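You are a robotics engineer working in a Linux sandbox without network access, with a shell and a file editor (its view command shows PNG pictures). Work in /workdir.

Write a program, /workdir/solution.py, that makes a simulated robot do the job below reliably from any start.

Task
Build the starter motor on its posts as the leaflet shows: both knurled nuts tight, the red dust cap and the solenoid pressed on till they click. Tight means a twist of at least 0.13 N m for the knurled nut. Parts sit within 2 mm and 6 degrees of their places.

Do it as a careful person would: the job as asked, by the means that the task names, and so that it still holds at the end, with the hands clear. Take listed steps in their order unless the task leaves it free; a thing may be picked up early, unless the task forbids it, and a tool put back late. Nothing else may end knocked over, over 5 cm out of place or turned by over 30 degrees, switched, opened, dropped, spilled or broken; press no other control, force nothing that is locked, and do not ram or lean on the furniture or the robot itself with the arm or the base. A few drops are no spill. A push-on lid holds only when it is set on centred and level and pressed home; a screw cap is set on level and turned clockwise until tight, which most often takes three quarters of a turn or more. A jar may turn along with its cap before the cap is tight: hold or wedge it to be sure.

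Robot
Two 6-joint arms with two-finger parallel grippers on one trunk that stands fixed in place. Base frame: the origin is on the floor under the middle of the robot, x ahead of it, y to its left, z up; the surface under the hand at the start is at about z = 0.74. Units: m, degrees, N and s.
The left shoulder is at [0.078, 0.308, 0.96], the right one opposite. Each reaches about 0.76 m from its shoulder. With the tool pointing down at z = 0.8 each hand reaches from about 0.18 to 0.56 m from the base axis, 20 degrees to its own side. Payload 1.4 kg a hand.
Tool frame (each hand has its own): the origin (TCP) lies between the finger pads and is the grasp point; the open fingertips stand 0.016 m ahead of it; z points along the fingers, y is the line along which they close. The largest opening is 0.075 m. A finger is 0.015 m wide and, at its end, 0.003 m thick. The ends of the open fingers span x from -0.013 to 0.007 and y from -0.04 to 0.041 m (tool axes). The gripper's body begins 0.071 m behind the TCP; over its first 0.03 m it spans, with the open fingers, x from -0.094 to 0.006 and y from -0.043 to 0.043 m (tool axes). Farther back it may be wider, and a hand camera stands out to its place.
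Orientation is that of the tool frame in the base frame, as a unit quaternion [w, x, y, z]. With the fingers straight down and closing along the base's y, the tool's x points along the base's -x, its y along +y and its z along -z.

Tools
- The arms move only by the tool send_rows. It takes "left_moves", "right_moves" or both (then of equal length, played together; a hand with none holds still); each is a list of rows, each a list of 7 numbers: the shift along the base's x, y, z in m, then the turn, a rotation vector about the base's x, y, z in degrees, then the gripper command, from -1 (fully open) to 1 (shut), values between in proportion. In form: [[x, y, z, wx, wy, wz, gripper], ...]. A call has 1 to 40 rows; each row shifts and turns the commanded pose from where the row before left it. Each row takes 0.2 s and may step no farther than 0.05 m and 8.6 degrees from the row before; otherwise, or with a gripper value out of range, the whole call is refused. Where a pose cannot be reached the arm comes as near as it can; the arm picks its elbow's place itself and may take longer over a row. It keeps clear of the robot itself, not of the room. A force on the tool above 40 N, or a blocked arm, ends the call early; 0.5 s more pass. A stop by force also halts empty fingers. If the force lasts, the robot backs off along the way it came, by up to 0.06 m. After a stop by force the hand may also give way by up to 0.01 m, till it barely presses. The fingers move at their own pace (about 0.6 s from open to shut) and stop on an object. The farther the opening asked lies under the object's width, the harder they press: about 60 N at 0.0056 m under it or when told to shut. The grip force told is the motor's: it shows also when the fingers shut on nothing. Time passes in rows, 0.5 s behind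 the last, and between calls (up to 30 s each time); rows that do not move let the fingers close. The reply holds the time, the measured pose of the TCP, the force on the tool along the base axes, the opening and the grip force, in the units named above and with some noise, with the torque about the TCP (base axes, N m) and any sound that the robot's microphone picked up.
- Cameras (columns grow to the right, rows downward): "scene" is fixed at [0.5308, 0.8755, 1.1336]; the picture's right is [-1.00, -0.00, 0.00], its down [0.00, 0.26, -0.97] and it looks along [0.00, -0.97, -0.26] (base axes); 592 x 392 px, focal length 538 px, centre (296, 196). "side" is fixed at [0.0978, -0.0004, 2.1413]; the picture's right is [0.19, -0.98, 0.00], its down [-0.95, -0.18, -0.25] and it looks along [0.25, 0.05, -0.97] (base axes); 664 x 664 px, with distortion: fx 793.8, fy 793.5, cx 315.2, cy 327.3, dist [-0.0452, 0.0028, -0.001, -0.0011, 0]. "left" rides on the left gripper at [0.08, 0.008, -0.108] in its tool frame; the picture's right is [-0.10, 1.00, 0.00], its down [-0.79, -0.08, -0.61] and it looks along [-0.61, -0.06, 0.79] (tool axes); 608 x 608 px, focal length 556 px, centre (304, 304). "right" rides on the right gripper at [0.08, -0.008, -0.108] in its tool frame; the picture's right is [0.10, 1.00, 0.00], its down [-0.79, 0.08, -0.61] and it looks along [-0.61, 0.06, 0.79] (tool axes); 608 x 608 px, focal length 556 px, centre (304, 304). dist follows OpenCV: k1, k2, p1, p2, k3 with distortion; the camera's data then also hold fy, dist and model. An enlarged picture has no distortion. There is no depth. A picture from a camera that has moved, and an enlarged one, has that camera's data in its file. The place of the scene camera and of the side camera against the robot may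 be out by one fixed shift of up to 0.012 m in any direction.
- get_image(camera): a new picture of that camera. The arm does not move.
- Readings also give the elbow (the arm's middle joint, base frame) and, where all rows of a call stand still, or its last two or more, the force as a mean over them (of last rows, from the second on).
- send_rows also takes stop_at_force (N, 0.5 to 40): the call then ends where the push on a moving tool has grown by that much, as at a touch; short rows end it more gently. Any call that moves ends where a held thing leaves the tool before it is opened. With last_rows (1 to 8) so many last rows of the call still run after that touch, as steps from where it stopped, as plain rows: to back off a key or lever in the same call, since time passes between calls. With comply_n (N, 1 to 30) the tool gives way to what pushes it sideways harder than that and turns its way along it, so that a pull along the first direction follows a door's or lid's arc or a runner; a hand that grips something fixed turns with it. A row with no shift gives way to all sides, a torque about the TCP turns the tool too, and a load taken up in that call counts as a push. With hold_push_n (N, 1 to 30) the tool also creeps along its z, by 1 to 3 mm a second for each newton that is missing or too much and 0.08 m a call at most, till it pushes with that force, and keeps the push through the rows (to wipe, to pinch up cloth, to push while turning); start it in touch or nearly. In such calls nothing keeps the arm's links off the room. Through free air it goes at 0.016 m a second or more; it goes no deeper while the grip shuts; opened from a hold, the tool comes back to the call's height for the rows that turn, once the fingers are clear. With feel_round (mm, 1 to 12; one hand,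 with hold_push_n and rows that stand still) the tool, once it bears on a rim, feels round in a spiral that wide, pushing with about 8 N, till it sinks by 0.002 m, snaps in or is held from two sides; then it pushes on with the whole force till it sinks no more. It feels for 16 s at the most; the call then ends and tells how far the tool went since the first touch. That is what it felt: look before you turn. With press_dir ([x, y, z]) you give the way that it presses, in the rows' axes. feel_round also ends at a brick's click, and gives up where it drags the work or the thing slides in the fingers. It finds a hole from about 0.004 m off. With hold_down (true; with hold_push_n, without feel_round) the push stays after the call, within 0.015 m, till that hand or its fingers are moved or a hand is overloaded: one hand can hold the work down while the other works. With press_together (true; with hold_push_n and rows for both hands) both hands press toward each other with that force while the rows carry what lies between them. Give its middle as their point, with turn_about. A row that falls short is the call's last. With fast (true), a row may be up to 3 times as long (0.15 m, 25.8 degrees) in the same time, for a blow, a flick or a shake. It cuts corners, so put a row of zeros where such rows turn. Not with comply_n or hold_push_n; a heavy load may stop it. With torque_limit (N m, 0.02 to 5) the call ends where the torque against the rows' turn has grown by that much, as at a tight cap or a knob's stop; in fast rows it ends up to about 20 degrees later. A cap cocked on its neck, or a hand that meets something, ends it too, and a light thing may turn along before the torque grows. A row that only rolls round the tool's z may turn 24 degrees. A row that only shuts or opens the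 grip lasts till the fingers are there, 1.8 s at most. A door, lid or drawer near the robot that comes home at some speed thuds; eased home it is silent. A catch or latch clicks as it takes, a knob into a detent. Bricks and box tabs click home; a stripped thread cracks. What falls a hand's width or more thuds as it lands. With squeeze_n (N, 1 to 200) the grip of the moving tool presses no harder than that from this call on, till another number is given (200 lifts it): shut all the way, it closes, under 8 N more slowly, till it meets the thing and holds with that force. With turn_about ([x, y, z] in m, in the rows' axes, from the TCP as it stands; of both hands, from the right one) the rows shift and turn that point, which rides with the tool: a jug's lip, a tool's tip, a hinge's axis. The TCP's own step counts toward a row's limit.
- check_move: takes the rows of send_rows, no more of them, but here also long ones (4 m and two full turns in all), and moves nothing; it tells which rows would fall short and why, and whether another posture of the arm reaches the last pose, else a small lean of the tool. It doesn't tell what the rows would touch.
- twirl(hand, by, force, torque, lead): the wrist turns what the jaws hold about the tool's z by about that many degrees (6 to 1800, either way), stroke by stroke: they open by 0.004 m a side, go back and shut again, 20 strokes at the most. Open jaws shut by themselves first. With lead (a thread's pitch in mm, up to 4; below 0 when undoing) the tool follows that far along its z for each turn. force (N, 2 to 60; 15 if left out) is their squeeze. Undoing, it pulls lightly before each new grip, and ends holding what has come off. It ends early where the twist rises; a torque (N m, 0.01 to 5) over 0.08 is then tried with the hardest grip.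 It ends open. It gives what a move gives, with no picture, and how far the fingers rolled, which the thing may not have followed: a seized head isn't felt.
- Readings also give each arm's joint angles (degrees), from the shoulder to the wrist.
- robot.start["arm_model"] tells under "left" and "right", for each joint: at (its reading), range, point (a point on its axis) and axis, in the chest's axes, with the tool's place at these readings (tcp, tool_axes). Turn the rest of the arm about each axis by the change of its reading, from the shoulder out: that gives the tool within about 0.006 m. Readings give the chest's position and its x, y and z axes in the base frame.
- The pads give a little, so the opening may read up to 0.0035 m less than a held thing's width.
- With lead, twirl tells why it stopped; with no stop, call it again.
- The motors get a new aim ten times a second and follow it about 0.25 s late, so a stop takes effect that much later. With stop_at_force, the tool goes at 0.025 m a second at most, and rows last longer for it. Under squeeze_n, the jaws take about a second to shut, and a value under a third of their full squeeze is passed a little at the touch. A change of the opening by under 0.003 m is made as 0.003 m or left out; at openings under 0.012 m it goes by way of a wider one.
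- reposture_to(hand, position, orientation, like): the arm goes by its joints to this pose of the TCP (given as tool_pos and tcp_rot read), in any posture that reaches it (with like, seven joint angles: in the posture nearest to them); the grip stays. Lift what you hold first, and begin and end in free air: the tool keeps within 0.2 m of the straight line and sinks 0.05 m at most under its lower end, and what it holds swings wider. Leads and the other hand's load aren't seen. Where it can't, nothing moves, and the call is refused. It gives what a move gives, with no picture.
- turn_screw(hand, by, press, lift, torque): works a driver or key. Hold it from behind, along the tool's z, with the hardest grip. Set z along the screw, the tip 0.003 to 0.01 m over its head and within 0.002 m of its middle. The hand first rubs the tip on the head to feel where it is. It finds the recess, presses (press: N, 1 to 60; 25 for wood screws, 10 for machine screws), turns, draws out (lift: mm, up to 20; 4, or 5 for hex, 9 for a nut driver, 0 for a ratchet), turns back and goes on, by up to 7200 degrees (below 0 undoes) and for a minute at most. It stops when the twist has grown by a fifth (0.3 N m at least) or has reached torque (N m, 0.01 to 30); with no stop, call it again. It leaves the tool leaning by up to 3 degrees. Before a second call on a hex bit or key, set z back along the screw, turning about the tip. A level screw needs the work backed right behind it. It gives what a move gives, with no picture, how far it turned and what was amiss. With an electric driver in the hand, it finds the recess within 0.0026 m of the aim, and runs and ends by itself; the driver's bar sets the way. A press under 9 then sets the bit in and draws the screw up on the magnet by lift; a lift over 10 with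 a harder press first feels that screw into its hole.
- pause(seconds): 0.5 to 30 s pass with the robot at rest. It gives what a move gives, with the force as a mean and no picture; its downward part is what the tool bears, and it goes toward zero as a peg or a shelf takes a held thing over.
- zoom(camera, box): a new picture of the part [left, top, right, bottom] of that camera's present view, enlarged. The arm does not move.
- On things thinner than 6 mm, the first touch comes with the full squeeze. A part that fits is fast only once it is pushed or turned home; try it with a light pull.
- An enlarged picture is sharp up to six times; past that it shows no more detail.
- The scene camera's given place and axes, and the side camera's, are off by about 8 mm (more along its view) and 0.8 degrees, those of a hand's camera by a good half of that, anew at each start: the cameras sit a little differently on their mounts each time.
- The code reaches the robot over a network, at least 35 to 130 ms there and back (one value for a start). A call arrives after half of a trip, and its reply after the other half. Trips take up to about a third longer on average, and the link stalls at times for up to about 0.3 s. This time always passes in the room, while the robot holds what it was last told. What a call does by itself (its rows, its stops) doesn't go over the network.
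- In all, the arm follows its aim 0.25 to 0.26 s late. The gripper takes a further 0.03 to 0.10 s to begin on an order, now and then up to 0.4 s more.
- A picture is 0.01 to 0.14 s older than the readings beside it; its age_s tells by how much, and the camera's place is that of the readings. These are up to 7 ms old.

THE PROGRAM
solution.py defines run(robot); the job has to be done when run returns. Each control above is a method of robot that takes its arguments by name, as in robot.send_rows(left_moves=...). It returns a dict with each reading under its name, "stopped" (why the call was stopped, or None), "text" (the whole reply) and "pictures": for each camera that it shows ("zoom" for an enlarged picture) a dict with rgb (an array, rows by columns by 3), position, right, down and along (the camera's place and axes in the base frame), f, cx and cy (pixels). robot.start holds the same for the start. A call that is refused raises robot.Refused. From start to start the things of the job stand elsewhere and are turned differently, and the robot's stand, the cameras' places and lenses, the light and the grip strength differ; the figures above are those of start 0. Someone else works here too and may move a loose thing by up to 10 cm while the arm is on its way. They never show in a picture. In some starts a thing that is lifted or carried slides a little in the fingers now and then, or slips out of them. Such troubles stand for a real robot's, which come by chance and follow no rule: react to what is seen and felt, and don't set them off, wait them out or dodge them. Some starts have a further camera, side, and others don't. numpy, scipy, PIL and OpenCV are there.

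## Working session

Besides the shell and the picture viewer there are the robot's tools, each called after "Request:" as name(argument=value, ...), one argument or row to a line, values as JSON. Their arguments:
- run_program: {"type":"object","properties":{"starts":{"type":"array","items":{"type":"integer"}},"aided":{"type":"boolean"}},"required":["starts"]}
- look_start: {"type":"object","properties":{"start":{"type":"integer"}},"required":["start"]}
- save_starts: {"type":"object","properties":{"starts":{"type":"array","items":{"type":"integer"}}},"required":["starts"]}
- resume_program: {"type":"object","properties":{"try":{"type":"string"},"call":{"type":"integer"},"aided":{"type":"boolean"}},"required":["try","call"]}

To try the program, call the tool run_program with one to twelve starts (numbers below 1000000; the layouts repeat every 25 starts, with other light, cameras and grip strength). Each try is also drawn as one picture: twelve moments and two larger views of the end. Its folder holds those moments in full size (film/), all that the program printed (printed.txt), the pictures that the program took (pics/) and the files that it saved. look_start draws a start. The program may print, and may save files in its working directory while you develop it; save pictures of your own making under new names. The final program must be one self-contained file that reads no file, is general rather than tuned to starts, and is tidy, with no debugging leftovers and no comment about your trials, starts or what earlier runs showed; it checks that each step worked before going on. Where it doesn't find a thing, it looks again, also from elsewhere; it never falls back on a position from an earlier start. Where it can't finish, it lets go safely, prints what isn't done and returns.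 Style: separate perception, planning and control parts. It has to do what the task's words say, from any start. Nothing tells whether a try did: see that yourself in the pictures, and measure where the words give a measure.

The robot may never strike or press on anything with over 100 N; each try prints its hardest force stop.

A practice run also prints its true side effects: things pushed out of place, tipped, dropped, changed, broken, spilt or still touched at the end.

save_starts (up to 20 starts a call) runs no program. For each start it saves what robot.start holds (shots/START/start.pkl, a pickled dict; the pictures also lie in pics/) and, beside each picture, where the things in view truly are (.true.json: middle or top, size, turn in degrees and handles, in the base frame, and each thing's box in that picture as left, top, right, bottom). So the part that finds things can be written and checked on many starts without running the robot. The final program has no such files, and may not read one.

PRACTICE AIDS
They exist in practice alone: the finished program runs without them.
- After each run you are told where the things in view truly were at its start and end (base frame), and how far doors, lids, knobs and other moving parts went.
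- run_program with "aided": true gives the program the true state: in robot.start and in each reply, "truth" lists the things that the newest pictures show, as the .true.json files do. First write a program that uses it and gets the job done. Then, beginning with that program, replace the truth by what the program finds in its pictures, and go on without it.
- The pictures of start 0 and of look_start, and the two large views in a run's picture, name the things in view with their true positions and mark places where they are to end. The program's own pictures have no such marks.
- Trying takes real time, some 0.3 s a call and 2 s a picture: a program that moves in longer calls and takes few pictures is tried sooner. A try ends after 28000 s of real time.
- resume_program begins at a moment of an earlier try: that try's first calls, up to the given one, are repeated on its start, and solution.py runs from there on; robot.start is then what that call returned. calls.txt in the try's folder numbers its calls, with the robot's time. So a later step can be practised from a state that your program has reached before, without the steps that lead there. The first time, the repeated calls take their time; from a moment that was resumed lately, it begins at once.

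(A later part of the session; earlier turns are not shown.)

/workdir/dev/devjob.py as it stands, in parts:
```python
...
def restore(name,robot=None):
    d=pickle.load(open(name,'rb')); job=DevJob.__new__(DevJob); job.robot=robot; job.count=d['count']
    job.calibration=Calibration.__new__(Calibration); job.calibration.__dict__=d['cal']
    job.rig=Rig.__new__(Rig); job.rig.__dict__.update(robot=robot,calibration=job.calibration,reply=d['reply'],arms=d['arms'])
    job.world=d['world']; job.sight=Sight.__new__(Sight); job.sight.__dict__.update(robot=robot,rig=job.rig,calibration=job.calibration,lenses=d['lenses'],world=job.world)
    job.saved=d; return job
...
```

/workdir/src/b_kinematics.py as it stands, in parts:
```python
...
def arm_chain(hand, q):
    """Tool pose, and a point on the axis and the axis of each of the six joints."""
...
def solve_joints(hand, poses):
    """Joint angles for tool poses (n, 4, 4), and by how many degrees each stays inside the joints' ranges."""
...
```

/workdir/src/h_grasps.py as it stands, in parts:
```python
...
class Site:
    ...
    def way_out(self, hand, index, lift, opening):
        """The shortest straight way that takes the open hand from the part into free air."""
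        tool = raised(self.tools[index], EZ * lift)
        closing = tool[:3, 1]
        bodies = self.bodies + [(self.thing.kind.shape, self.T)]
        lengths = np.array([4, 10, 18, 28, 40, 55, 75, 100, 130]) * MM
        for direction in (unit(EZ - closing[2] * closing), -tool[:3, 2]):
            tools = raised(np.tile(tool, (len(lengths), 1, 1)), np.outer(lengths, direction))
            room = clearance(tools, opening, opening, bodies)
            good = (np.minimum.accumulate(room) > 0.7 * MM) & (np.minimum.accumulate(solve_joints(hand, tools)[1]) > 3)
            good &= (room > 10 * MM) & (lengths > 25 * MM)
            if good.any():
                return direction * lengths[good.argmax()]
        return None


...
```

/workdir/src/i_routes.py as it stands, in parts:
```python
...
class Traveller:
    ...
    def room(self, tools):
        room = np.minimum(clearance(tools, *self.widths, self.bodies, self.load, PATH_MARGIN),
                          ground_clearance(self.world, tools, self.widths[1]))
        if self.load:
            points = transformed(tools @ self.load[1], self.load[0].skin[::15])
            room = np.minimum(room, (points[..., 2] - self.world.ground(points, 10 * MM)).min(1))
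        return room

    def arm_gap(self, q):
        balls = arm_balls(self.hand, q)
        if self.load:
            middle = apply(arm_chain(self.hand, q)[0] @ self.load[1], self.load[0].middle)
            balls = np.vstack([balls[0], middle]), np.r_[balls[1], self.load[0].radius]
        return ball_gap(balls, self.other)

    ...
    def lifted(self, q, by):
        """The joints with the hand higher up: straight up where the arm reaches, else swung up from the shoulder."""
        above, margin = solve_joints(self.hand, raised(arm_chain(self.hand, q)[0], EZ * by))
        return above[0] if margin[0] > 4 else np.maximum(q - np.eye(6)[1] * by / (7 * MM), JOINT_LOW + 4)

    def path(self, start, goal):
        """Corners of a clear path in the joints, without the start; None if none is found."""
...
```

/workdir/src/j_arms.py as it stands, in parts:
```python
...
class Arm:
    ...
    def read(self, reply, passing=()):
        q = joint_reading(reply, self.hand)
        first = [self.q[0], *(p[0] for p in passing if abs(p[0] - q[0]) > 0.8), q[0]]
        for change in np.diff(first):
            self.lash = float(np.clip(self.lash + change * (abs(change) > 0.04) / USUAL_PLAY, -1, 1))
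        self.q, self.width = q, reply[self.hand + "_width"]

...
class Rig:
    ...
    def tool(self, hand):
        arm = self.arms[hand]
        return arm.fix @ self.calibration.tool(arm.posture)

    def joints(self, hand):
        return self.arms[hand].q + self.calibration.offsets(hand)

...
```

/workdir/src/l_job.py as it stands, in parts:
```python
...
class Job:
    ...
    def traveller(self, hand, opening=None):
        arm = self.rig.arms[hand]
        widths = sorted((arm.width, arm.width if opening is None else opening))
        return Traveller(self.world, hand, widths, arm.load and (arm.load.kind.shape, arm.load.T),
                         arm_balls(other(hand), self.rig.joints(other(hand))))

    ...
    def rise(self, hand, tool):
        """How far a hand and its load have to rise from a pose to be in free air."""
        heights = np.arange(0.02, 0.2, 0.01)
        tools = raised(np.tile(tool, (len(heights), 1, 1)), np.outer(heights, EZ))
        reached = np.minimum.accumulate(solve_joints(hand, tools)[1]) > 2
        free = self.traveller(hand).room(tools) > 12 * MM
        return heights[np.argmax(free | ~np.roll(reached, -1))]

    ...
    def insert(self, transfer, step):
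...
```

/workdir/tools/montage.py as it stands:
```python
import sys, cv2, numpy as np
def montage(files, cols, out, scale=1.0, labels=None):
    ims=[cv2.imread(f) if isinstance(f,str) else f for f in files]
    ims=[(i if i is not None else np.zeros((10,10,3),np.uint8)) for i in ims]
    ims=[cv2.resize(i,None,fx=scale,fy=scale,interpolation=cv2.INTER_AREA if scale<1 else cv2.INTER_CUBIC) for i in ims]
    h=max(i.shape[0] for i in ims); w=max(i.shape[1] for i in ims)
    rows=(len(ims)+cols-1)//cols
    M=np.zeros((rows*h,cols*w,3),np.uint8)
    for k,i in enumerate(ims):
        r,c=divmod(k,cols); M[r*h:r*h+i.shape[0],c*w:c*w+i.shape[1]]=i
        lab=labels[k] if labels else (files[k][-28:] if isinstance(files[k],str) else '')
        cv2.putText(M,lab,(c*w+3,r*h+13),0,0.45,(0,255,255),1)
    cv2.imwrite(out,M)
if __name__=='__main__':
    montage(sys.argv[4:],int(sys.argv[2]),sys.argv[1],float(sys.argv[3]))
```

```bash
cd /workdir; cat src/i_routes.py src/j_arms.py
```

```text
from h_grasps import *

REGRIP_COST = 2.5
PATH_MARGIN, ARM_MARGIN = 22 * MM, 25 * MM


def resting_pose(kind, spot, attitude, azimuth):
    """A part standing on a spot, or lying there on its side."""
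    R = turn(EZ, azimuth) @ (np.eye(3) if attitude == "standing" else turn(EY, kind.lying_tilt))
    T = pose(R, spot - R @ kind.shape.middle)
    return shifted(T, EZ * (spot[2] - apply(T, kind.shape.skin)[:, 2].min()))


def staging_spots(world, thing):
    """Free spots on the board to set a part down on: one near each shoulder and one between them."""
    cells = np.stack(np.meshgrid(np.arange(-0.15, 0.15, 0.015), np.arange(-0.27, 0.28, 0.015)), -1).reshape(-1, 2)
    spots = np.c_[world.board + cells @ world.bench[:2, :2].T, np.full(len(cells), world.board_top)]
    size = thing.kind.shape.radius
    spots = spots[world.on_board(spots, -size - 8 * MM)]
    room = np.full(len(spots), 0.09)
    for shape, T in world.bodies(without=thing):
        centres, radii, _ = shape.clusters()
        room = np.minimum(room, (np.linalg.norm(spots[:, None, :2] - apply(T, centres)[:, :2], axis=2) - radii).min(1) - size)
    spots, room = spots[room > 10 * MM], room[room > 10 * MM]
    reaches = [np.linalg.norm(spots[:, :2] - SHOULDER[:2] * [1, SIDE[hand]], axis=1) for hand in HANDS]
    wants = [np.abs(reaches[0] - 0.3), np.abs(reaches[1] - 0.3), np.maximum(*reaches)]
    return [spots[k] for k in {int(np.argmin(want - 1.5 * room)) for want in wants if len(spots)}]


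def staging_sites(world, thing):
    kind = thing.kind
    poses = []
    for spot in staging_spots(world, thing):
        if kind.stands:
            poses += [resting_pose(kind, spot, "standing", a) for a in range(0, kind.period or 1, 30)]
        if kind.lying_tilt and abs(thing.T[2, 2]) < 0.6:
            poses += [resting_pose(kind, spot, "lying", a) for a in range(0, 360, 45)]
    return [Site(world, thing, T) for T in poses]


def best_route(routes):
    """The first transfer of the cheapest of some routes, each a list of sites."""
    settled = {}

    def cost(pair):
        if pair in settled:
            return settled[pair].cost if settled[pair] else np.inf
        return guesses[pair]

    legs = [list(zip(route, route[1:])) for route in routes]
    guesses = {pair: transfer_costs(*pair).min() for pair in {pair for route in legs for pair in route}}
    while legs:
        route = min(legs, key=lambda route: sum(cost(pair) + REGRIP_COST for pair in route))
        open_pairs = [pair for pair in route if pair not in settled]
        if not np.isfinite(sum(map(cost, route))):
            break
        if not open_pairs:
            return settled[route[0]], len(route)
        settled[open_pairs[-1]] = best_transfer(*open_pairs[-1])
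    return None, 0


def next_transfer(world, thing, step, seat):
    """The next move of a part toward its seat: straight there, or to a spot where it can be gripped better."""
    here, there = Site(world, thing, thing.T), Site(world, thing, seat, step)
    direct = best_transfer(here, there)
    if direct and direct.cost < 2 * REGRIP_COST:
        return direct
    stages = staging_sites(world, thing)
    standing = [site for site in stages if site.T[2, 2] > 0.9]
    routes = [[here, there]] + [[here, site, there] for site in stages]
    routes += [[here, first, second, there] for first in stages if first not in standing for second in standing]
    return best_route(routes)[0]


def joint_steps(hand, a, b, reach, degrees):
    """Joint angles from a (left out) to b, in steps that move the tool by no more than reach and degrees."""
    count = 1
    while True:
        joints = np.linspace(a, b, count + 1)
        tools = [arm_chain(hand, q)[0] for q in joints]
        worst = max(max(d / reach, angle / degrees) for d, angle in map(gap, tools, tools[1:]))
        if worst <= 1:
            return joints[1:], tools[1:]
        count = max(count + 1, int(count * worst))


class Traveller:
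    """An arm as the path planner sees it: its opening, what it holds, and the balls that cover the other arm."""

    def __init__(self, world, hand, widths, load, other):
        self.world, self.hand, self.widths, self.load, self.other = world, hand, widths, load, other
        self.bodies = world.bodies() + [(MOUNT, np.eye(4))]

    def room(self, tools):
        room = np.minimum(clearance(tools, *self.widths, self.bodies, self.load, PATH_MARGIN),
                          ground_clearance(self.world, tools, self.widths[1]))
        if self.load:
            points = transformed(tools @ self.load[1], self.load[0].skin[::15])
            room = np.minimum(room, (points[..., 2] - self.world.ground(points, 10 * MM)).min(1))
        return room

    def arm_gap(self, q):
        balls = arm_balls(self.hand, q)
        if self.load:
            middle = apply(arm_chain(self.hand, q)[0] @ self.load[1], self.load[0].middle)
            balls = np.vstack([balls[0], middle]), np.r_[balls[1], self.load[0].radius]
        return ball_gap(balls, self.other)

    def is_clear(self, corners):
        """Whether a path keeps its distance, which may be less toward ends that are tight themselves."""
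        steps = [joint_steps(self.hand, a, b, 0.018, 6) for a, b in zip(corners, corners[1:])]
        joints = np.vstack([corners[:1]] + [joints for joints, _ in steps])
        tools = np.array([arm_chain(self.hand, corners[0])[0]] + [tool for _, tools in steps for tool in tools])
        way = np.r_[0, np.cumsum(np.linalg.norm(np.diff(tools[:, :3, 3], axis=0), axis=1))]

        def kept(values, margin):
            eased = np.minimum(values[0] + 0.15 * way, values[-1] + 0.15 * (way[-1] - way)) - 3 * MM
            return (values >= np.minimum(eased, margin - 0.1 * MM)).all()

        return kept(self.room(tools), PATH_MARGIN) and kept(np.array([self.arm_gap(q) for q in joints]), ARM_MARGIN)

    def lifted(self, q, by):
        """The joints with the hand higher up: straight up where the arm reaches, else swung up from the shoulder."""
        above, margin = solve_joints(self.hand, raised(arm_chain(self.hand, q)[0], EZ * by))
        return above[0] if margin[0] > 4 else np.maximum(q - np.eye(6)[1] * by / (7 * MM), JOINT_LOW + 4)

    def path(self, start, goal):
        """Corners of a clear path in the joints, without the start; None if none is found."""
        heights = (0, 0.04, 0.08, 0.13, 0.19, 0.26)
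        options = []
        for up, down, swing in itertools.product(heights, heights, (0, 15, 35)):
            corners = [start] + [self.lifted(start, up)] * (up > 0) + [self.lifted(goal, down)] * (down > 0) + [goal]
            if swing:
                k = 1 + (up > 0)
                middle = (corners[k - 1] + corners[k]) / 2 + np.array([0, -1, 0.4, 0, 0, 0]) * swing
                corners.insert(k, np.clip(middle, JOINT_LOW + 4, JOINT_HIGH - 4))
            options.append(np.array(corners))
        options.sort(key=lambda corners: np.abs(np.diff(corners, axis=0) * [1, 1.3, 1, 0.7, 0.7, 0.7]).max(1).sum())
        return next((corners[1:] for corners in options if self.is_clear(corners)), None)


def looking_tools(mount, distances):
    """Tool poses that put the origin in the free part of the hand camera's picture, and the lines of sight."""
    sight = mount[:3, :3] @ unit([0, -0.22, 1])
    tools, lines = [], []
    for elevation, azimuth in itertools.product((20, 30, 40, 50, 60, 70, 80), range(-180, 180, 15)):
        line = heading(azimuth) * math.cos(math.radians(elevation)) - EZ * math.sin(math.radians(elevation))
        R = frame_from(line, -heading(azimuth)) @ frame_from(sight, EX).T
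        for roll, distance in itertools.product(range(-100, 101, 20), distances):
            rolled = turn(line, roll) @ R
            tools.append(pose(rolled, -line * distance - rolled @ mount[:3, 3]))
            lines.append(line * distance)
    return np.array(tools), np.array(lines)


def best_viewpoint(traveller, choices, points, occluders, preference, start):
    """Joints from which a hand's camera sees some points well. preference gives a cost to each line of sight."""
    tools, lines = choices
    target = points.mean(0)
    tools = raised(tools, target)
    joints = solve_joints(traveller.hand, tools)[0]
    costs = reach_cost(traveller.hand, tools) + preference(lines) + np.abs(joints - start).max(1) / 250
    best, best_cost = None, np.inf
    order = np.argsort(costs)[:np.isfinite(costs).sum()]
    for batch in np.array_split(order, len(order) // 40 + 1):
        if not len(batch) or costs[batch[0]] > best_cost:
            break
        for k in batch[traveller.room(tools[batch]) >= PATH_MARGIN]:
            if costs[k] < best_cost and traveller.arm_gap(joints[k]) > ARM_MARGIN + 10 * MM:
                cost = costs[k] + 3 * hidden(target - lines[k], points, occluders).mean()
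                if cost < best_cost:
                    best, best_cost = joints[k], cost
    return best
from f_calibration import *
from i_routes import *

FRICTION = np.array([0.16, 0.48, 0.36, 0.25, 0.28, 0.22])
STEP_SCATTER = np.array([0.16, 0.10, 0.11, 0.10, 0.09, 0.08])
JOINT_SETS = np.array(list(itertools.product((False, True), repeat=6))[1:])
SHOULDER_JOINT = np.eye(6)[1]


def grip_value(opening):
    return float(np.clip(1 - 2 * opening / FULL_OPENING, -1, 1))


class Arm:
    """One arm: what it was told, what it reads, and what it holds.

    Each joint trails its aim by its friction, on the side given by way. lash tells on which side of its play the
    first joint lies. fix takes the calibrated tool pose to the true one as last seen near here."""

    def __init__(self, hand, reply):
        self.hand, self.grip, self.load = hand, -1.0, None
        self.q = joint_reading(reply, hand)
        self.aim, self.way, self.lash, self.fix = self.q.copy(), np.zeros(6), 0.0, np.eye(4)
        self.read(reply)

    def read(self, reply, passing=()):
        q = joint_reading(reply, self.hand)
        first = [self.q[0], *(p[0] for p in passing if abs(p[0] - q[0]) > 0.8), q[0]]
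        for change in np.diff(first):
            self.lash = float(np.clip(self.lash + change * (abs(change) > 0.04) / USUAL_PLAY, -1, 1))
        self.q, self.width = q, reply[self.hand + "_width"]

    @property
    def posture(self):
        return Posture(self.hand, self.q, self.lash)

    @property
    def strain(self):
        """By how many degrees each joint is held back from its aim, beyond its friction."""
        return self.aim - self.q - self.way * FRICTION

    def aims_along(self, joints, kept=0.6):
        """Aims that take the joints through some angles. Joints that needn't move keep their aims."""
        bias = kept * np.clip(self.strain, -0.8, 0.8)
        aim, anchor, aims = self.aim.copy(), self.q.copy(), []
        for q in joints:
            moved = np.abs(q - anchor) > 0.1
            self.way[moved], anchor[moved] = np.sign(q - anchor)[moved], q[moved]
            aim[moved] = (q + bias + self.way * FRICTION)[moved]
            aims.append(aim.copy())
        return aims

    def aim_after(self, step):
        """The aim for a small step of some joints."""
        way = np.where(step != 0, np.sign(step), self.way)
        aim = self.aim + step + 0.85 * (way - self.way) * FRICTION
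        self.way = way
        return aim


class Rig:
    """Moves the arms, in true coordinates."""

    def __init__(self, robot, calibration):
        self.robot, self.calibration, self.reply = robot, calibration, robot.start
        self.arms = {hand: Arm(hand, robot.start) for hand in HANDS}

    def tool(self, hand):
        arm = self.arms[hand]
        return arm.fix @ self.calibration.tool(arm.posture)

    def joints(self, hand):
        return self.arms[hand].q + self.calibration.offsets(hand)

    def bodies(self, hand):
        """A hand as shapes, with what it holds."""
        arm, tool = self.arms[hand], self.tool(hand)
        held = [(arm.load.kind.shape, tool @ arm.load.T)] if arm.load else []
        return gripper_bodies(tool, arm.width) + held

    def take_reply(self, reply, aims=None):
        self.reply = reply
        for hand, arm in self.arms.items():
            arm.read(reply, (aims or {}).get(hand, ()))

    def rebase(self, hand):
        arm = self.arms[hand]
        arm.aim, arm.way = arm.q.copy(), np.zeros(6)

    def play(self, aims, pace=1.0, rest=0, **options):
        """Takes the arms through their lists of aims together. Tells whether they got to the end."""
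        rows = {}
        for hand, corners in aims.items():
            arm = self.arms[hand]
            tools = [arm_chain(hand, arm.aim)[0]]
            for a, b in zip([arm.aim, *corners], corners):
                tools += joint_steps(hand, a, b, 0.048 * pace, 8.4 * pace)[1]
            rows[hand] = [[*(b[:3, 3] - a[:3, 3]).tolist(), *np.degrees(rotvec(b[:3, :3] @ a[:3, :3].T)).tolist(), arm.grip]
                          for a, b in zip(tools, tools[1:])]
            arm.aim = corners[-1]
        count = max(map(len, rows.values())) + rest
        for hand in rows:
            rows[hand] += [[0.0] * 6 + [self.arms[hand].grip]] * (count - len(rows[hand]))
        for first in range(0, count, 40):
            reply = self.robot.send_rows(**{hand + "_moves": rows[hand][first:first + 40] for hand in rows}, **options)
            if reply["stopped"] or first + 40 >= count:
                self.take_reply(reply, aims)
            if reply["stopped"]:
                log("stopped:", reply["stopped"])
                for hand in aims:
                    self.rebase(hand)
                return False
        return True

    def travel(self, paths, pace=1.0):
        """Follows paths of true joint angles through free air."""
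        for hand in paths:
            self.arms[hand].fix = np.eye(4)
        return self.play({hand: self.arms[hand].aims_along(np.array(path) - self.calibration.offsets(hand))
                          for hand, path in paths.items()}, pace, rest=2)

    def motor_angles(self, hand, tools):
        """The readings at which the tool is at some true poses."""
        arm = self.arms[hand]
        joints = solve_joints(hand, inv(arm.fix) @ np.array(tools))[0]
        lash = np.clip(arm.lash + (joints[-1, 0] - self.joints(hand)[0]) / USUAL_PLAY, -1, 1)
        return np.clip(joints - self.calibration.offsets(hand, lash), JOINT_LOW - 1, JOINT_HIGH + 1)

    def go_straight(self, hand, goal, stride=0.02, **options):
        """Moves the tool along a line, by a stride a row."""
        start = self.tool(hand)
        distance, angle = gap(start, goal)
        shares = np.linspace(0, 1, int(max(distance / stride, angle / 6)) + 2)[1:]
        joints = self.motor_angles(hand, [blend(start, goal, s) for s in shares])
        return self.play({hand: self.arms[hand].aims_along(joints)}, **options)

    def step_joints(self, hand, step, **options):
        return self.play({hand: [self.arms[hand].aim_after(step)]}, **options)

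    def miss(self, hand, goal, point, tolerances):
        """How far a point of the tool is from where a goal pose has it, and the tool's turn, in tolerances."""
        tool = self.tool(hand)
        scale = np.r_[np.array(tolerances[:3]) * MM, np.radians(tolerances[3:])]
        return motion_between(tool, goal, apply(tool, point)) / scale, scale

    def settle(self, hand, goal, point, tolerances, tries=5):
        """Brings the tool to a pose within tolerances (mm and degrees, base axes), moving as few joints as it can."""
        arm = self.arms[hand]
        for left in range(tries, -1, -1):
            miss, scale = self.miss(hand, goal, point, tolerances)
            if np.linalg.norm(miss.reshape(2, 3), axis=1).max() < 1 or not left:
                return left > 0 or np.linalg.norm(miss.reshape(2, 3), axis=1).max() < 1
            rates = jacobian(hand, self.joints(hand), apply(inv(arm.fix) @ self.tool(hand), point)) / scale[:, None]
            self.step_joints(hand, surest_step(rates, miss, arm.way))

    def set_opening(self, hand, opening):
        self.arms[hand].grip = grip_value(opening)
        self.play({hand: [self.arms[hand].aim]})

    def shut(self, hand, squeeze):
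        self.arms[hand].grip = 1.0
        self.play({hand: [self.arms[hand].aim]}, squeeze_n=squeeze)


def surest_step(rates, miss, way):
    """The step of the joints that leaves the least miss, counting how much each joint that moves will scatter."""
    options = []
    for joints in JOINT_SETS:
        used, step = rates[:, joints], np.zeros(6)
        step[joints] = np.linalg.solve(used.T @ used + 0.3 * np.eye(joints.sum()), used.T @ miss)
        scatter = joints * (STEP_SCATTER + 0.06 * (step * way <= 0) + 0.04 * np.abs(step))
        options.append((((miss - rates @ step) ** 2).sum() + ((rates * scatter) ** 2).sum(), step))
    return min(options, key=lambda option: option[0])[1]


def log(*words):
    print(*words, flush=True)
```

```bash
cd /workdir; cat src/k_sight.py src/l_job.py dev/devjob.py solution.py
```

```text
from j_arms import *

RECORD = None


def other(hand):
    return HANDS[1 - HANDS.index(hand)]


class Sight:
    """Takes pictures with the hands' cameras and measures in them."""

    def __init__(self, robot, rig, calibration):
        self.robot, self.rig, self.calibration = robot, rig, calibration
        self.lenses = {hand: view_of(robot.start["pictures"][hand]) for hand in HANDS}
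        self.world = None

    def picture(self, hand, around=None, radius=0.0):
        """A view from a hand's camera, enlarged to a radius round a point where that gains much."""
        camera = self.calibration.camera(self.rig.arms[hand].posture)
        lens, picture = self.lenses[hand], None
        if around is not None:
            whole = View(lens.rgb, lens.f, lens.centre, camera)
            half = max(radius / whole.pixel_size(around), lens.size.min() / 8)
            if half < 0.36 * lens.size.min():
                middle = np.clip(whole.project(around), half, lens.size - half)
                picture = self.robot.zoom(camera=hand, box=np.r_[middle - half, middle + half].tolist())["pictures"]["zoom"]
        if picture is None:
            picture = self.robot.get_image(camera=hand)["pictures"][hand]
        q = solve_joints(hand, camera_pose(picture) @ inv(self.calibration.given_mounts[hand]))[0][0]
        if np.abs(q - self.rig.arms[hand].q).max() > 0.2:
            log("   creep", hand, q - self.rig.arms[hand].q)
        view = view_of(picture, self.calibration.camera(self.rig.arms[hand].posture))
        view.posture = self.rig.arms[hand].posture
        view.doubt_point = view.eye + view.camera[:3, 2] * 0.15 if around is None else around
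        view.doubt = self.calibration.doubt(view.posture, view.doubt_point)
        return view

    def hands(self, view, without_load=False):
        """The hands as far as they can hide things in a view."""
        bodies = []
        for hand in HANDS:
            bodies += self.rig.bodies(hand)[:3 if without_load else 4]
            if hand != view.posture.hand:
                bodies.append((CAMERA_BODY, self.rig.tool(hand)))
        return bodies

    def learn_fingers(self, hand, picture):
        camera = self.calibration.mount(hand)
        spread = math.sqrt(self.calibration.covariance.diagonal()[13 * HANDS.index(hand) + 7:][:3].max())
        fit = fit_fingers(view_of(picture, camera), self.rig.arms[hand].width, 1 + 2.5 * spread)
        return fit.score > 0.7 and self.calibration.learn_mount(hand, camera, fit)

    def search_housing(self, view, reach):
        """Finds the housing in a view though it may be far from where it is expected."""
        bench, occluders, starts = self.calibration.bench(), self.hands(view), []
        middle = apply(bench, HOUSING.middle)
        for roll, scale in itertools.product((-5, -2.5, 0, 2.5, 5), (0.9, 0.95, 1, 1.05, 1.1)):
            T = shifted(turned_about(bench, turn(middle - view.eye, roll), middle), (middle - view.eye) * (scale - 1))
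            merit, shift = slide_search(HOUSING, T, view, reach, occluders, grain=1.5, most=200)
            starts.append((merit, swung(T, view, shift, apply(T, HOUSING.middle))))
        starts.sort(key=lambda start: -start[0])
        fit = max((fit_pose(HOUSING, T, [view], stiffness(30, 6), occluders, slack=5) for _, T in starts[:3]),
                  key=lambda fit: fit.score)
        return fit_pose(HOUSING, fit.T, [view], stiffness(30, 6), occluders, slack=1, most=1200)

    def learn_housing(self, view, reach):
        """Calibrates with a view of the bare housing. Tells whether it showed the housing well."""
        doubt, view.doubt = view.doubt, np.zeros((6, 6))
        fit = self.search_housing(view, reach)
        view.doubt = doubt
        log("housing", view.posture.hand, round(fit.score, 2), fit.count)
        return fit.score > 0.55 and fit.count > 250 and self.calibration.learn_bench(view.posture, view, fit)

    def anchor(self, view):
        """Corrects a view's pose, and with it its hand's, by where it shows the motor. Tells whether it could."""
        world, shape, arm = self.world, self.world.motor_shape(), self.rig.arms[view.posture.hand]
        doubt, view.doubt = view.doubt, np.zeros((6, 6))
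        pivot = apply(inv(world.bench), view.doubt_point)
        occluders = self.hands(view) + [thing.body for thing in world.loose] + world.fixtures
        expected = inv(arm.fix) @ world.bench
        _, shift = slide_search(shape, expected, view, 5, occluders, grain=0.5, most=400)
        start = swung(expected, view, shift, view.doubt_point)
        fit = fit_pose(shape, start, [view], np.linalg.inv(4 * doubt), occluders, 1.5, pivot, world.bench, most=1200)
        view.anchored = fit.score > 0.45 and fit.count > 80
        view.doubt = fit.covariance(view.doubt_point) if view.anchored else doubt
        if view.anchored:
            arm.fix = world.bench @ inv(fit.T)
        view.camera = arm.fix @ view.camera
        view.anchor_fit = fit
        return view.anchored

    def measure_load(self, hand, views, spread=1.0):
        """Measures how a part lies in the hand. spread scales how much it may have moved since it was last seen."""
        load, tool = self.rig.arms[hand].load, self.rig.tool(hand)
        shape, expected = load.kind.shape, tool @ load.T
        occluders = self.hands(views[0], without_load=True) + self.world.motor()
        prior = stiffness(np.array([2, 0.7, 2]) * spread, np.array([1.5, 4, 2.5]) * spread, tool[:3, :3])
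        pivot = apply(inv(expected), apply(tool, EZ * 10 * MM))
        fit = fit_pose(shape, expected, views, prior, occluders, 2.5 * spread, pivot, most=900)
        return fit

    def measure_thing(self, thing, view, reach):
        """Measures a loose part that may be off by reach (mm), as it lies on the ground."""
        shape = thing.kind.shape
        occluders = self.hands(view) + self.world.bodies(without=thing)
        _, shift = slide_search(shape, thing.T, view, reach, occluders, grain=0.5, most=300)
        start = swung(thing.T, view, shift, thing.middle)
        prior = stiffness((4, 4, 0.7), (3, 3, 6))
        return fit_pose(shape, start, [view], prior, occluders, 2.5, expected=thing.T, most=900)
from k_sight import *

PARKED = {hand: pose(leaning_tool(10 * SIDE[hand], 10), (0.3, 0.42 * SIDE[hand], 1.04)) for hand in HANDS}


class Stuck(Exception):
    """Something that was tried did not work out."""


def blue_board(view):
    """The middle of the board as a fixed camera shows it."""
    xs, ys = np.meshgrid(np.arange(0.1, 0.8, 0.004), np.arange(-0.45, 0.5, 0.004), indexing="ij")
    pixels = view.project(np.dstack([xs, ys, 0 * xs + 0.752])).astype(np.float32)
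    top = cv2.remap(view.rgb, pixels[..., 0], pixels[..., 1], cv2.INTER_LINEAR).astype(float) + 10
    blue = ((top[..., 2] / top[..., 0] > 1.25) & (top[..., 1] > 55)).astype(np.float32)
    cover = cv2.GaussianBlur(cv2.blur(blue, (137, 75), borderType=cv2.BORDER_CONSTANT), (0, 0), 3)
    k = np.unravel_index(cover.argmax(), cover.shape)
    return np.array([xs[k], ys[k], 0.752])


def housing_from_afar(view, near):
    starts = []
    for yaw in range(0, 360, 10):
        T = pose(turn(EZ, yaw), near)
        merit, shift = slide_search(HOUSING, T, view, 70, grain=1.5, most=200)
        starts.append((merit, slid(T, view, shift, apply(T, HOUSING.middle))))
    starts.sort(key=lambda start: -start[0])
    return max((fit_pose(HOUSING, T, [view], stiffness(40, (1, 1, 8)), slack=5) for _, T in starts[:4]),
               key=lambda fit: fit.score)


class Job:
    def __init__(self, robot):
        self.robot = robot
        self.calibration = Calibration(robot.start)
        self.rig = Rig(robot, self.calibration)
        self.sight = Sight(robot, self.rig, self.calibration)
        self.world = self.sight.world = World(self.calibration.bench())

    def note(self, *args, **options):
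        pass

    def traveller(self, hand, opening=None):
        arm = self.rig.arms[hand]
        widths = sorted((arm.width, arm.width if opening is None else opening))
        return Traveller(self.world, hand, widths, arm.load and (arm.load.kind.shape, arm.load.T),
                         arm_balls(other(hand), self.rig.joints(other(hand))))

    def park(self, hand):
        if gap(self.rig.tool(hand), PARKED[hand])[0] > 0.03:
            self.go(hand, solve_joints(hand, PARKED[hand])[0][0], make_room=False)

    def go(self, hand, joints, opening=None, make_room=True):
        """Takes an arm through free air to some joint angles, parking the other if that is in the way."""
        traveller = self.traveller(hand, opening)
        crowded = make_room and traveller.arm_gap(joints) < ARM_MARGIN + 30 * MM
        path = None if crowded else traveller.path(self.rig.joints(hand), joints)
        if path is None and make_room:
            self.park(other(hand))
            path = self.traveller(hand, opening).path(self.rig.joints(hand), joints)
        if path is None:
            self.goal = joints
            raise Stuck("no clear way")
        if opening is not None:
            self.rig.arms[hand].grip = grip_value(opening)
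        if not self.rig.travel({hand: path}):
            raise Stuck("the arm was stopped on its way")

    def go_to(self, hand, tool, opening=None):
        self.go(hand, solve_joints(hand, tool)[0][0], opening)

    def look_from(self, hand, points, distances, preference, occluders=()):
        """Takes a hand's camera to where it sees some points. Tells whether there is such a place."""
        choices = looking_tools(self.calibration.mount(hand), distances)
        joints = best_viewpoint(self.traveller(hand, FULL_OPENING), choices, points, occluders, preference, self.rig.joints(hand))
        if joints is None:
            return False
        self.go(hand, joints, FULL_OPENING, make_room=False)
        return True

    def calibrate(self):
        scene = view_of(self.robot.start["pictures"]["scene"])
        board = blue_board(scene)
        self.calibration.guess_bench(housing_from_afar(scene, board).T)
        self.world.bench, self.world.board = self.calibration.bench(), board[:2]
        self.world.fixtures = [(Shape([box(-300, 450, -500, 500, 100, 130, "black")]), self.world.bench)]
        for hand in HANDS:
            log("fingers", hand, self.sight.learn_fingers(hand, self.robot.start["pictures"][hand]))
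        reach = 80
        for hand in HANDS:
            self.park(other(hand))
            for azimuth, elevation in ((-10, 55), (-60, 70), (-35, 40)):
                wanted = heading(azimuth * SIDE[hand]) * math.cos(math.radians(elevation)) - EZ * math.sin(math.radians(elevation))
                self.look_from(hand, apply(self.world.bench, [[0, -0.015, 0.07]]), (0.3, 0.34),
                               lambda lines: np.linalg.norm(lines - wanted * 0.3, axis=1) * 15)
                view = self.sight.picture(hand)
                if self.sight.learn_housing(view, reach):
                    reach = 30
                self.sight.learn_fingers(hand, dict(rgb=view.rgb, f=view.f, cx=view.centre[0], cy=view.centre[1]))
                self.world.bench = self.calibration.bench()
        self.world.fixtures = []
        log(self.calibration.state.round(2))

    def seat(self, step):
        return self.world.bench @ seat_pose(step)

    def pick(self, transfer):
        rig, hand, thing, take = self.rig, transfer.hand, transfer.source.thing, transfer.take
        grips, arm = transfer.source.grips, rig.arms[hand]
        grip = grips.tools[take.index]
        self.go_to(hand, raised(thing.T @ grip, take.way), take.opening)
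        view = self.sight.picture(hand, thing.middle, thing.kind.shape.radius + 15 * MM)
        fit = self.sight.measure_thing(thing, view, 10)
        self.note("pick", [view], [(thing.kind.shape, fit.seen_at)], fit=fit, moved=motion_between(thing.T, fit.T, thing.middle))
        if fit.score < 0.4:
            raise Stuck("the part is not where it was")
        thing.T, arm.fix = fit.T, fit.T @ inv(fit.seen_at[0])
        goal = thing.T @ grip
        rig.go_straight(hand, raised(goal, unit(take.way) * 6 * MM), 0.015)
        rig.settle(hand, goal, EZ * 11 * MM, (1.0, 1.0, 0.9, 1.2, 1.2, 2))
        self.note("at grip", miss=motion_between(rig.tool(hand), goal, goal[:3, 3]))
        rig.shut(hand, thing.kind.squeeze)
        self.note("shut", width=arm.width, miss=motion_between(rig.tool(hand), goal, goal[:3, 3]))
        if abs(arm.width - grips.width[take.index] + 1.2 * MM) > 3.5 * MM:
            rig.set_opening(hand, take.opening)
            rig.go_straight(hand, raised(goal, take.way))
            raise Stuck("the grip missed")
        held = inv(rig.tool(hand)) @ thing.T
        arm.load = Thing(thing.kind, shifted(held, EY * (inv(grip) - held)[1, 3]))
        self.world.loose.remove(thing)
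        rig.go_straight(hand, raised(rig.tool(hand), EZ * self.rise(hand, rig.tool(hand))), 0.015)

    def rise(self, hand, tool):
        """How far a hand and its load have to rise from a pose to be in free air."""
        heights = np.arange(0.02, 0.2, 0.01)
        tools = raised(np.tile(tool, (len(heights), 1, 1)), np.outer(heights, EZ))
        reached = np.minimum.accumulate(solve_joints(hand, tools)[1]) > 2
        free = self.traveller(hand).room(tools) > 12 * MM
        return heights[np.argmax(free | ~np.roll(reached, -1))]

    def carrying_pose(self, hand, seat, step, like):
        """The tool pose that has the held part at its seat, turned about its axis as near to a pose as it can be."""
        load = self.rig.arms[hand].load
        turns = np.arange(0, 360, load.kind.period or 2)
        tools = seat @ spins(turns) @ inv(load.T)
        if load.kind.flips:
            tools = np.vstack([tools, seat @ spins(turns) @ pose(turn(EX, 180), EZ * load.kind.height) @ inv(load.T)])
        return tools[np.einsum("nij,ij->n", tools[:, :3, :3], like[:3, :3]).argmax()]

    def observe(self, hand, step, seat, height):
        """Brings the other hand's camera to where it sees the seat from the side."""
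        tool = self.rig.tool(hand)
        point = shifted(seat, EZ * (height - step.seat[2]) * MM)[:3, 3]
        girth = step.kind.shape.girth
        points = point + np.array([heading(a) * girth + EZ * z for a in range(0, 360, 45) for z in (0.003, step.kind.height / 2)])
        own = unit((point - apply(tool, self.calibration.mount(hand)[:3, 3])) * [1, 1, 0])

        def preference(lines):
            length = np.linalg.norm(lines, axis=1)
            return 1.5 * (lines @ own / length) ** 2 + 1.5 * np.abs(lines[:, 2] / length + 0.55) + 4 * length

        return self.look_from(other(hand), points, (0.22, 0.26, 0.31, 0.37), preference, self.rig.bodies(hand)[:3] + [(CAMERA_BODY, tool)])

    def sight_load(self, hand, point, observing, spread):
        views = [self.sight.picture(h, point, 0.07) for h in [hand] + [other(hand)] * observing]
        for view in views:
            self.sight.anchor(view)
        fit = self.sight.measure_load(hand, views, spread)
        load = self.rig.arms[hand].load
        self.note("load", views, [(load.kind.shape, fit.seen_at), (self.world.motor_shape(), [self.world.bench] * 2)], fit=fit,
                  anchors=[(round(v.anchor_fit.score, 2), v.anchor_fit.count) for v in views],
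                  moved=motion_between(self.rig.tool(hand) @ load.T, fit.T, fit.T[:3, 3]),
                  sd=np.sqrt(fit.covariance(fit.T[:3, 3]).diagonal()))
        if fit.score > 0.35:
            load.T = inv(self.rig.tool(hand)) @ fit.T
        return fit.score > 0.35

    def insert(self, transfer, step):
        rig, hand, give = self.rig, transfer.hand, transfer.give
        arm, seat = rig.arms[hand], self.seat(step)
        planned = transfer.target.tools[give.index]

        def at(height):
            return raised(self.carrying_pose(hand, seat, step, planned), EZ * (height - step.seat[2]) * MM)

        def foot(lead=0):
            point = apply(inv(seat) @ rig.tool(hand) @ arm.load.T, EZ * lead * MM) / MM
            return point + EZ * (step.seat[2] - lead)

        first = step.gates[0][0]
        hover = at(first + 8)
        self.go_to(hand, raised(hover, EZ * self.rise(hand, hover)))
        rig.go_straight(hand, hover, 0.012)
        observing = self.observe(hand, step, seat, first)
        spread, last = 1.0, step.seat[2] + give.lift / MM
        for height, lead, play in step.gates:
            if foot()[2] > height + 12:
                rig.go_straight(hand, at(height + 7), 0.008)
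            point = shifted(seat, EZ * (height + lead - step.seat[2]) * MM)[:3, 3]
            above = max(height + 2.5, last)
            for _ in range(4):
                self.sight_load(hand, point, observing, spread)
                spread = 0.5
                lead_point = apply(arm.load.T, EZ * (lead if (rig.tool(hand) @ arm.load.T)[2, 2] > 0 else step.kind.height - lead) * MM)
                sink = jacobian(hand, rig.joints(hand), point)[:3, 1]
                drift = sink / -sink[2] * [1, 1, 0] * (above - height if last < height + 1 else 0) * MM
                goal = raised(at(above), -drift)
                tolerances = np.array([0.35 * play, 0.35 * play, 1.5, 1.2, 1.2, 1.0 if step.kind.period else 10])
                miss = rig.miss(hand, goal, lead_point, tolerances)[0]
                self.note("miss", miss=miss * tolerances * np.repeat([MM, math.pi / 180], 3), foot=foot(lead))
                if np.linalg.norm(miss.reshape(2, 3), axis=1).max() < 1.4:
                    break
                done = rig.settle(hand, goal, lead_point, tolerances, 6)
                self.note("settled", done=done, foot=foot(lead))
            if last >= height + 1:
                break
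            depth = max(height - 3.5, last - 0.5)
            for _ in range(3):
                if foot()[2] < depth + 1:
                    break
                rig.step_joints(hand, SHOULDER_JOINT * (foot()[2] - depth) * MM / -sink[2])
                self.note("glide", foot=foot(lead), strain=arm.strain)
        while foot()[2] > last + 1.2:
            before = foot()[2]
            rig.go_straight(hand, at(max(before - 7, last - 1)), 0.004)
            self.note("down", foot=foot(), strain=arm.strain)
            if foot()[2] > before - 1:
                break
        self.sight_load(hand, point, observing, spread)
        rig.set_opening(hand, give.opening)
        arm.load = None
        rig.go_straight(hand, raised(rig.tool(hand), give.way), 0.012)
        self.world.built.append(Thing(step.kind, seat_pose(step)))
        views = [self.sight.picture(h, point, 0.07) for h in [hand] + [other(hand)] * observing]
        for view in views:
            self.sight.anchor(view)
        self.note("after", views, [(self.world.motor_shape(), [self.world.bench] * 2)])

    def set_down(self, transfer):
        rig, hand, give, site = self.rig, transfer.hand, transfer.give, transfer.target
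        arm = rig.arms[hand]
        goal = site.tools[give.index]
        self.go_to(hand, raised(goal, EZ * self.rise(hand, goal)))
        rig.go_straight(hand, raised(goal, EZ * 5 * MM), 0.012)
        rig.go_straight(hand, raised(goal, EZ * -2 * MM), 0.004)
        self.world.loose.append(Thing(arm.load.kind, site.T))
        rig.set_opening(hand, give.opening)
        arm.load = None
        rig.go_straight(hand, raised(rig.tool(hand), give.way), 0.015)

    def build(self, step):
        for _ in range(5):
            thing = next(thing for thing in self.world.loose if thing.kind is step.kind)
            transfer = next_transfer(self.world, thing, step, self.seat(step))
            if transfer is None:
                raise Stuck("no way to grip")
            tool = transfer.target.tools[transfer.give.index]
            log("==", step.kind.name, transfer.hand, "cost %.1f" % transfer.cost, "tilt %.0f" % math.degrees(math.atan2(-tool[2, 0], -tool[2, 2])),
                "lift", transfer.give.lift, "direct" if transfer.target.step else "stage", "t", self.rig.reply["t"])
            self.pick(transfer)
            if transfer.target.step:
                return self.insert(transfer, step)
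            self.set_down(transfer)
"""The job with notes and overlay pictures, for practice runs."""
import sys,os,time,pickle,traceback
for p in ('src','dev','tools'): sys.path.insert(0,'/workdir/'+p)
from l_job import *
import j_arms,k_sight,l_job
from montage import montage
np.set_printoptions(precision=2,suppress=True,linewidth=200)
LOG=open('notes.txt','w')
def devlog(*w): print(*w,file=LOG,flush=True)
for m in list(sys.modules.values()):
    if getattr(m,'__file__','') and '/workdir/src/' in (m.__file__ or '') and hasattr(m,'log'): m.log=devlog
def draw(v,items,occ):
    im=(255*(v.rgb[:,:,::-1]/255.)**.75).astype(np.uint8).copy()
    for (sh,T),col in zip(items,((0,255,0),(255,0,255),(0,255,255))):
        P=seen_edges(sh,T,v,occ+[b for b in items if b[0] is not sh],most=1500)[0]
        for u in v.project(apply(T,P)): cv2.circle(im,(int((u[0]-.5)*16),int((u[1]-.5)*16)),10,col,-1,cv2.LINE_AA,4)
    return im
class DevJob(Job):
    count=0
    def note(self,tag,views=(),shapes=(),**kw):
        self.count+=1; out=[]
        for k,x in kw.items():
            if k=='fit': out.append('score %s n %s'%(x.scores,x.counts.astype(int)))
            elif k in('moved','miss','sd'): out.append('%s %s'%(k,np.r_[x[:3]/MM,np.degrees(x[3:])]))
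            else: out.append('%s %s'%(k,x))
        devlog('%3d %.1f'%(self.count,self.rig.reply['t']),tag,*out)
        if views:
            os.makedirs('n',exist_ok=True)
            ims=[draw(v,[(sh,Ts[i]) for sh,Ts in shapes],self.sight.hands(v,True)) for i,v in enumerate(views)]
            cv2.imwrite('n/%03d_%s.jpg'%(self.count,tag.replace(' ','_')),np.hstack(ims),[1,92])
BYNAME={k.name:k for k in KINDS}; BYNAME['starter armature']=ARMATURE
def from_truth(job,truth):
    for t in truth:
        k=BYNAME.get(t['name'])
        if k is None: continue
        R=turn(EZ,t['yaw']+(90 if k is BRACKET else 0)); job.world.loose.append(Thing(k,pose(R,np.array(t['centre'])-R@k.shape.middle)))
import copyreg
def kind_named(n): return BYNAME[n]
copyreg.pickle(Kind,lambda k:(kind_named,(k.name,)))
def dump(job,name,**more):
    w=job.world; sh=w._shape; w._shape=(-1,None)
    pickle.dump(dict(world=w,arms=job.rig.arms,cal=job.calibration.__dict__,lenses=job.sight.lenses,reply={k:v for k,v in job.rig.reply.items() if k!='pictures'},count=job.count,**more),open(name,'wb')); w._shape=sh
def restore(name,robot=None):
    d=pickle.load(open(name,'rb')); job=DevJob.__new__(DevJob); job.robot=robot; job.count=d['count']
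    job.calibration=Calibration.__new__(Calibration); job.calibration.__dict__=d['cal']
    job.rig=Rig.__new__(Rig); job.rig.__dict__.update(robot=robot,calibration=job.calibration,reply=d['reply'],arms=d['arms'])
    job.world=d['world']; job.sight=Sight.__new__(Sight); job.sight.__dict__.update(robot=robot,rig=job.rig,calibration=job.calibration,lenses=d['lenses'],world=job.world)
    job.saved=d; return job
class Counting:
    """wraps the robot, counts calls"""
    def __init__(s,robot,n=0): s._r=robot; s.start=robot.start; s.Refused=robot.Refused; s.n=n; s.real=0
    def __getattr__(s,k):
        f=getattr(s._r,k)
        def g(**kw):
            t=time.time(); r=f(**kw); s.n+=1; s.real+=time.time()-t; s.last=r; return r
        return g
import sys; sys.path.insert(0,'/workdir/dev')
from devjob import *
def run(robot):
    robot=Counting(robot); job=DevJob(robot); t0=time.time()
    try:
        job.calibrate(); from_truth(job,robot.start['truth'])
        for i,step in enumerate(STEPS[:4]):
            dump(job,f's{i}.pkl',call=robot.n); devlog('STEP',i,'call',robot.n,'real %.0f in calls %.0f'%(time.time()-t0,robot.real))
            job.build(step)
    except Exception:
        devlog(traceback.format_exc()); dump(job,'crash.pkl',call=robot.n)
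```

```bash
cd /workdir; python - <<'E'
import re
s=open('src/l_job.py').read()
s=s.replace("""        reached = np.minimum.accumulate(solve_joints(hand, tools)[1]) > 2
        free = self.traveller(hand).room(tools) > 12 * MM
        return heights[np.argmax(free | ~np.roll(reached, -1))]
""","""        reached = max((np.minimum.accumulate(solve_joints(hand, tools)[1]) > 2).sum(), 1)
        tight = np.flatnonzero(self.traveller(hand).room(tools[:reached]) < 16 * MM)
        return heights[min(tight[-1] + 1, reached - 1) if len(tight) else 0]
""")
open('src/l_job.py','w').write(s)
s=open('src/h_grasps.py').read()
s=s.replace("""        lengths = np.array([4, 10, 18, 28, 40, 55, 75, 100, 130]) * MM
""","""        lengths = np.array([4, 10, 18, 28, 40, 55, 75, 95, 115, 135, 160]) * MM
""")
s=s.replace("""            good &= (room > 10 * MM) & (lengths > 25 * MM)
""","""            good &= (np.minimum.accumulate(room[::-1])[::-1] > 10 * MM) & (lengths > 25 * MM)
""")
open('src/h_grasps.py','w').write(s)
E
cat scratch/d1.py; ls runs/015_start12; cat runs/015_start12/notes.txt | tail -30
```

```text
import sys,os; sys.path.insert(0,'/workdir/dev'); os.chdir('/workdir/scratch')
from devjob import *
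import layouts
w=layouts.rough_world(12,np.random.default_rng(0)); w.bench=pose(turn(EZ,.77),[.42346,.05748,.75125]); th=w.loose[0]; print(th.kind.name)
tr=next_transfer(w,th,STEPS[0],w.bench@seat_pose(STEPS[0])); w.loose.remove(th)
G=tr.source.grips.tools[tr.take.index]; a=raised(th.T@G,EZ*.03); b=raised(tr.target.tools[tr.give.index],EZ*.06)
t=Traveller(w,tr.hand,(.022,.022),(PINION.shape,inv(G)),arm_balls('left',solve_joints('left',PARKED['left'])[0][0]))
qa,qb=solve_joints(tr.hand,[a,b])[0]; print(qa,qb,t.room(np.array([a,b])),t.arm_gap(qa),t.arm_gap(qb)); t0=time.time(); print(t.path(qa,qb),time.time()-t0)
C=[qa,t.lifted(qa,.19),t.lifted(qb,.19),qb]; print(np.array(C))
for p,q in zip(C,C[1:]):
    J,T=joint_steps(tr.hand,p,q,.018,6); print(t.room(np.array(T))*1e3, np.array(T)[:,2,3])
calls.txt
film
film.png
n
notes.txt
pics
printed.txt
solution.py
   creep right [ 0.07  0.02 -0.03  0.04 -0.04 -0.08]
housing right 0.76 1497.0
   creep right [-0.06  0.1  -0.1   0.14  0.03 -0.14]
housing right 0.8 1666.0
   creep right [ 0.09 -0.15  0.11 -0.02  0.03  0.09]
housing right 0.79 1480.0
[  0.22  -0.23   0.92   0.18   0.51  -1.18  -0.     1.72  -0.23   1.86   0.13   0.16   0.13   0.7   -0.24   0.94  -0.39   0.89  -0.06  -0.13   5.5    2.26  -2.78   0.04   0.01   0.11 423.46  57.48
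 751.25   0.77]
== pinion drive right cost 2.9 tilt 60 lift 0.013000000000000001 direct t 21.9
   creep right [ 0.04 -0.25  0.44 -0.27  0.02  0.05]
  1 29.6 pick score [0.74] n [196] moved [-1.77  4.56  0.21  0.03 -0.18  0.  ]
  2 31.9 at grip miss [ 0.46  0.01  0.1  -0.18  0.17  0.14]
  3 33.8 shut width 0.0214 miss [-0.43 -0.81 -0.76 -0.68  0.36  0.2 ]
Traceback (most recent call last):
  File "solution.py", line 8, in run
    job.build(step); devlog('real',time.time()-t0)
    ~~~~~~~~~^^^^^^
  File "/workdir/src/l_job.py", line 261, in build
    return self.insert(transfer, step)
           ~~~~~~~~~~~^^^^^^^^^^^^^^^^
  File "/workdir/src/l_job.py", line 191, in insert
    self.go_to(hand, raised(hover, EZ * self.rise(hand, hover)))
    ~~~~~~~~~~^^^^^^^^^^^^^^^^^^^^^^^^^^^^^^^^^^^^^^^^^^^^^^^^^^
  File "/workdir/src/l_job.py", line 69, in go_to
    self.go(hand, solve_joints(hand, tool)[0][0], opening)
    ~~~~~~~^^^^^^^^^^^^^^^^^^^^^^^^^^^^^^^^^^^^^^^^^^^^^^^
  File "/workdir/src/l_job.py", line 62, in go
    raise Stuck("no clear way")
l_job.Stuck: no clear way
```

Request:
run_program(
  starts=[12],
  aided=true,
)

```text
start 12: the program ran to its end; ended at 38 s after 21 calls; force stops 0; side effects: st drive is still touched; picture: runs/016_start12/film.png
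truly, at the start (base frame, m): pinion drive middle [0.624, 0.023, 0.761], turned -26.0 degrees; shift fork middle [0.6, 0.102, 0.76], turned 170.0 degrees; ring gear middle [0.332, 0.312, 0.762], turned 48.0 degrees; planet carrier middle [0.458, -0.085, 0.785], turned -14.0 degrees; planet gear middle [0.65, -0.07, 0.744], turned -172.0 degrees; planet gear middle [0.577, 0.041, 0.756], turned 63.0 degrees; planet gear middle [0.276, -0.086, 0.744], turned 23.0 degrees; gear cover plate middle [0.637, 0.171, 0.746], turned -16.0 degrees; starter armature middle [0.29, 0.138, 0.791], turned 11.0 degrees; field frame middle [0.552, 0.268, 0.792], turned -90.0 degrees; brush plate middle [0.395, 0.151, 0.759], turned -155.0 degrees; end bracket middle [0.438, 0.314, 0.764], turned -174.0 degrees; solenoid plunger middle [0.304, -0.274, 0.762], turned -178.0 degrees; return spring middle [0.563, -0.14, 0.763], turned -96.0 degrees; knurled nut middle [0.508, -0.102, 0.758], turned -40.0 degrees; knurled nut middle [0.276, -0.179, 0.746], turned 28.0 degrees
truly, at the end (base frame, m): pinion drive middle [0.614, 0.016, 0.795], turned -27.0 degrees; shift fork middle [0.6, 0.102, 0.76], turned 170.0 degrees; ring gear middle [0.332, 0.312, 0.762], turned 48.0 degrees; planet carrier middle [0.458, -0.085, 0.785], turned -14.0 degrees; planet gear middle [0.65, -0.07, 0.744], turned -172.0 degrees; planet gear middle [0.577, 0.041, 0.756], turned 63.0 degrees; planet gear middle [0.276, -0.086, 0.744], turned 23.0 degrees; gear cover plate middle [0.637, 0.171, 0.746], turned -16.0 degrees; starter armature middle [0.29, 0.138, 0.791], turned 11.0 degrees; field frame middle [0.552, 0.268, 0.792], turned -90.0 degrees; brush plate middle [0.395, 0.151, 0.759], turned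 -155.0 degrees; end bracket middle [0.438, 0.314, 0.764], turned -174.0 degrees; solenoid plunger middle [0.304, -0.274, 0.762], turned -178.0 degrees; return spring middle [0.563, -0.14, 0.763], turned -96.0 degrees; knurled nut middle [0.508, -0.102, 0.758], turned -40.0 degrees; knurled nut middle [0.276, -0.179, 0.746], turned 28.0 degrees
```

```bash
cd /workdir; cat runs/016_start12/notes.txt | tail -16; cat > scratch/d1.py <<'E'
import sys,os; sys.path.insert(0,'/workdir/dev'); os.chdir('/workdir/scratch')
from devjob import *
job=restore(sys.argv[1]+'/crash.pkl'); hand=[h for h in HANDS if job.rig.arms[h].load][0]
E
cat >> scratch/d1.py <<'E'
t=job.traveller(hand); qa=job.rig.joints(hand); 
step=STEPS[0]
print(qa, job.rig.tool(hand)[:3,3], job.rise(hand,job.rig.tool(hand)))
for up in (0,.04,.08,.13,.19,.26):
    q=t.lifted(qa,up); T=arm_chain(hand,q)[0]; print(up,q,T[:3,3],t.room(T[None])*1e3,t.arm_gap(q))
E
python scratch/d1.py /workdir/runs/016_start12
```

```text
  File "solution.py", line 9, in run
    job.build(step)
    ~~~~~~~~~^^^^^^
  File "/workdir/src/l_job.py", line 262, in build
    return self.insert(transfer, step)
           ~~~~~~~~~~~^^^^^^^^^^^^^^^^
  File "/workdir/src/l_job.py", line 192, in insert
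    self.go_to(hand, raised(hover, EZ * self.rise(hand, hover)))
    ~~~~~~~~~~^^^^^^^^^^^^^^^^^^^^^^^^^^^^^^^^^^^^^^^^^^^^^^^^^^
  File "/workdir/src/l_job.py", line 70, in go_to
    self.go(hand, solve_joints(hand, tool)[0][0], opening)
    ~~~~~~~^^^^^^^^^^^^^^^^^^^^^^^^^^^^^^^^^^^^^^^^^^^^^^^
  File "/workdir/src/l_job.py", line 63, in go
    raise Stuck("no clear way")
l_job.Stuck: no clear way

[29.21 54.32 78.27 -9.98 85.82 -1.87] [0.61 0.02 0.83] 0.03
0 [29.21 54.32 78.27 -9.98 85.82 -1.87] [0.61 0.02 0.83] [-0.73] 0.40374319106167655
0.04 [29.21 50.11 76.25 -3.75 85.82 -1.87] [0.61 0.02 0.87] [22.] 0.39245727047450696
0.08 [29.21 46.84 72.6   3.16 85.82 -1.87] [0.61 0.02 0.91] [22.] 0.38024803140000224
0.13 [29.21 44.36 65.4  12.84 85.82 -1.87] [0.61 0.02 0.96] [22.] 0.36954835433663064
0.19 [29.21 44.66 51.21 26.73 85.82 -1.87] [0.61 0.02 1.02] [22.] 0.36386066491840324
0.26 [29.21 17.17 78.27 -9.98 85.82 -1.87] [ 0.57 -0.    1.22] [22.] 0.37874003417647245
```

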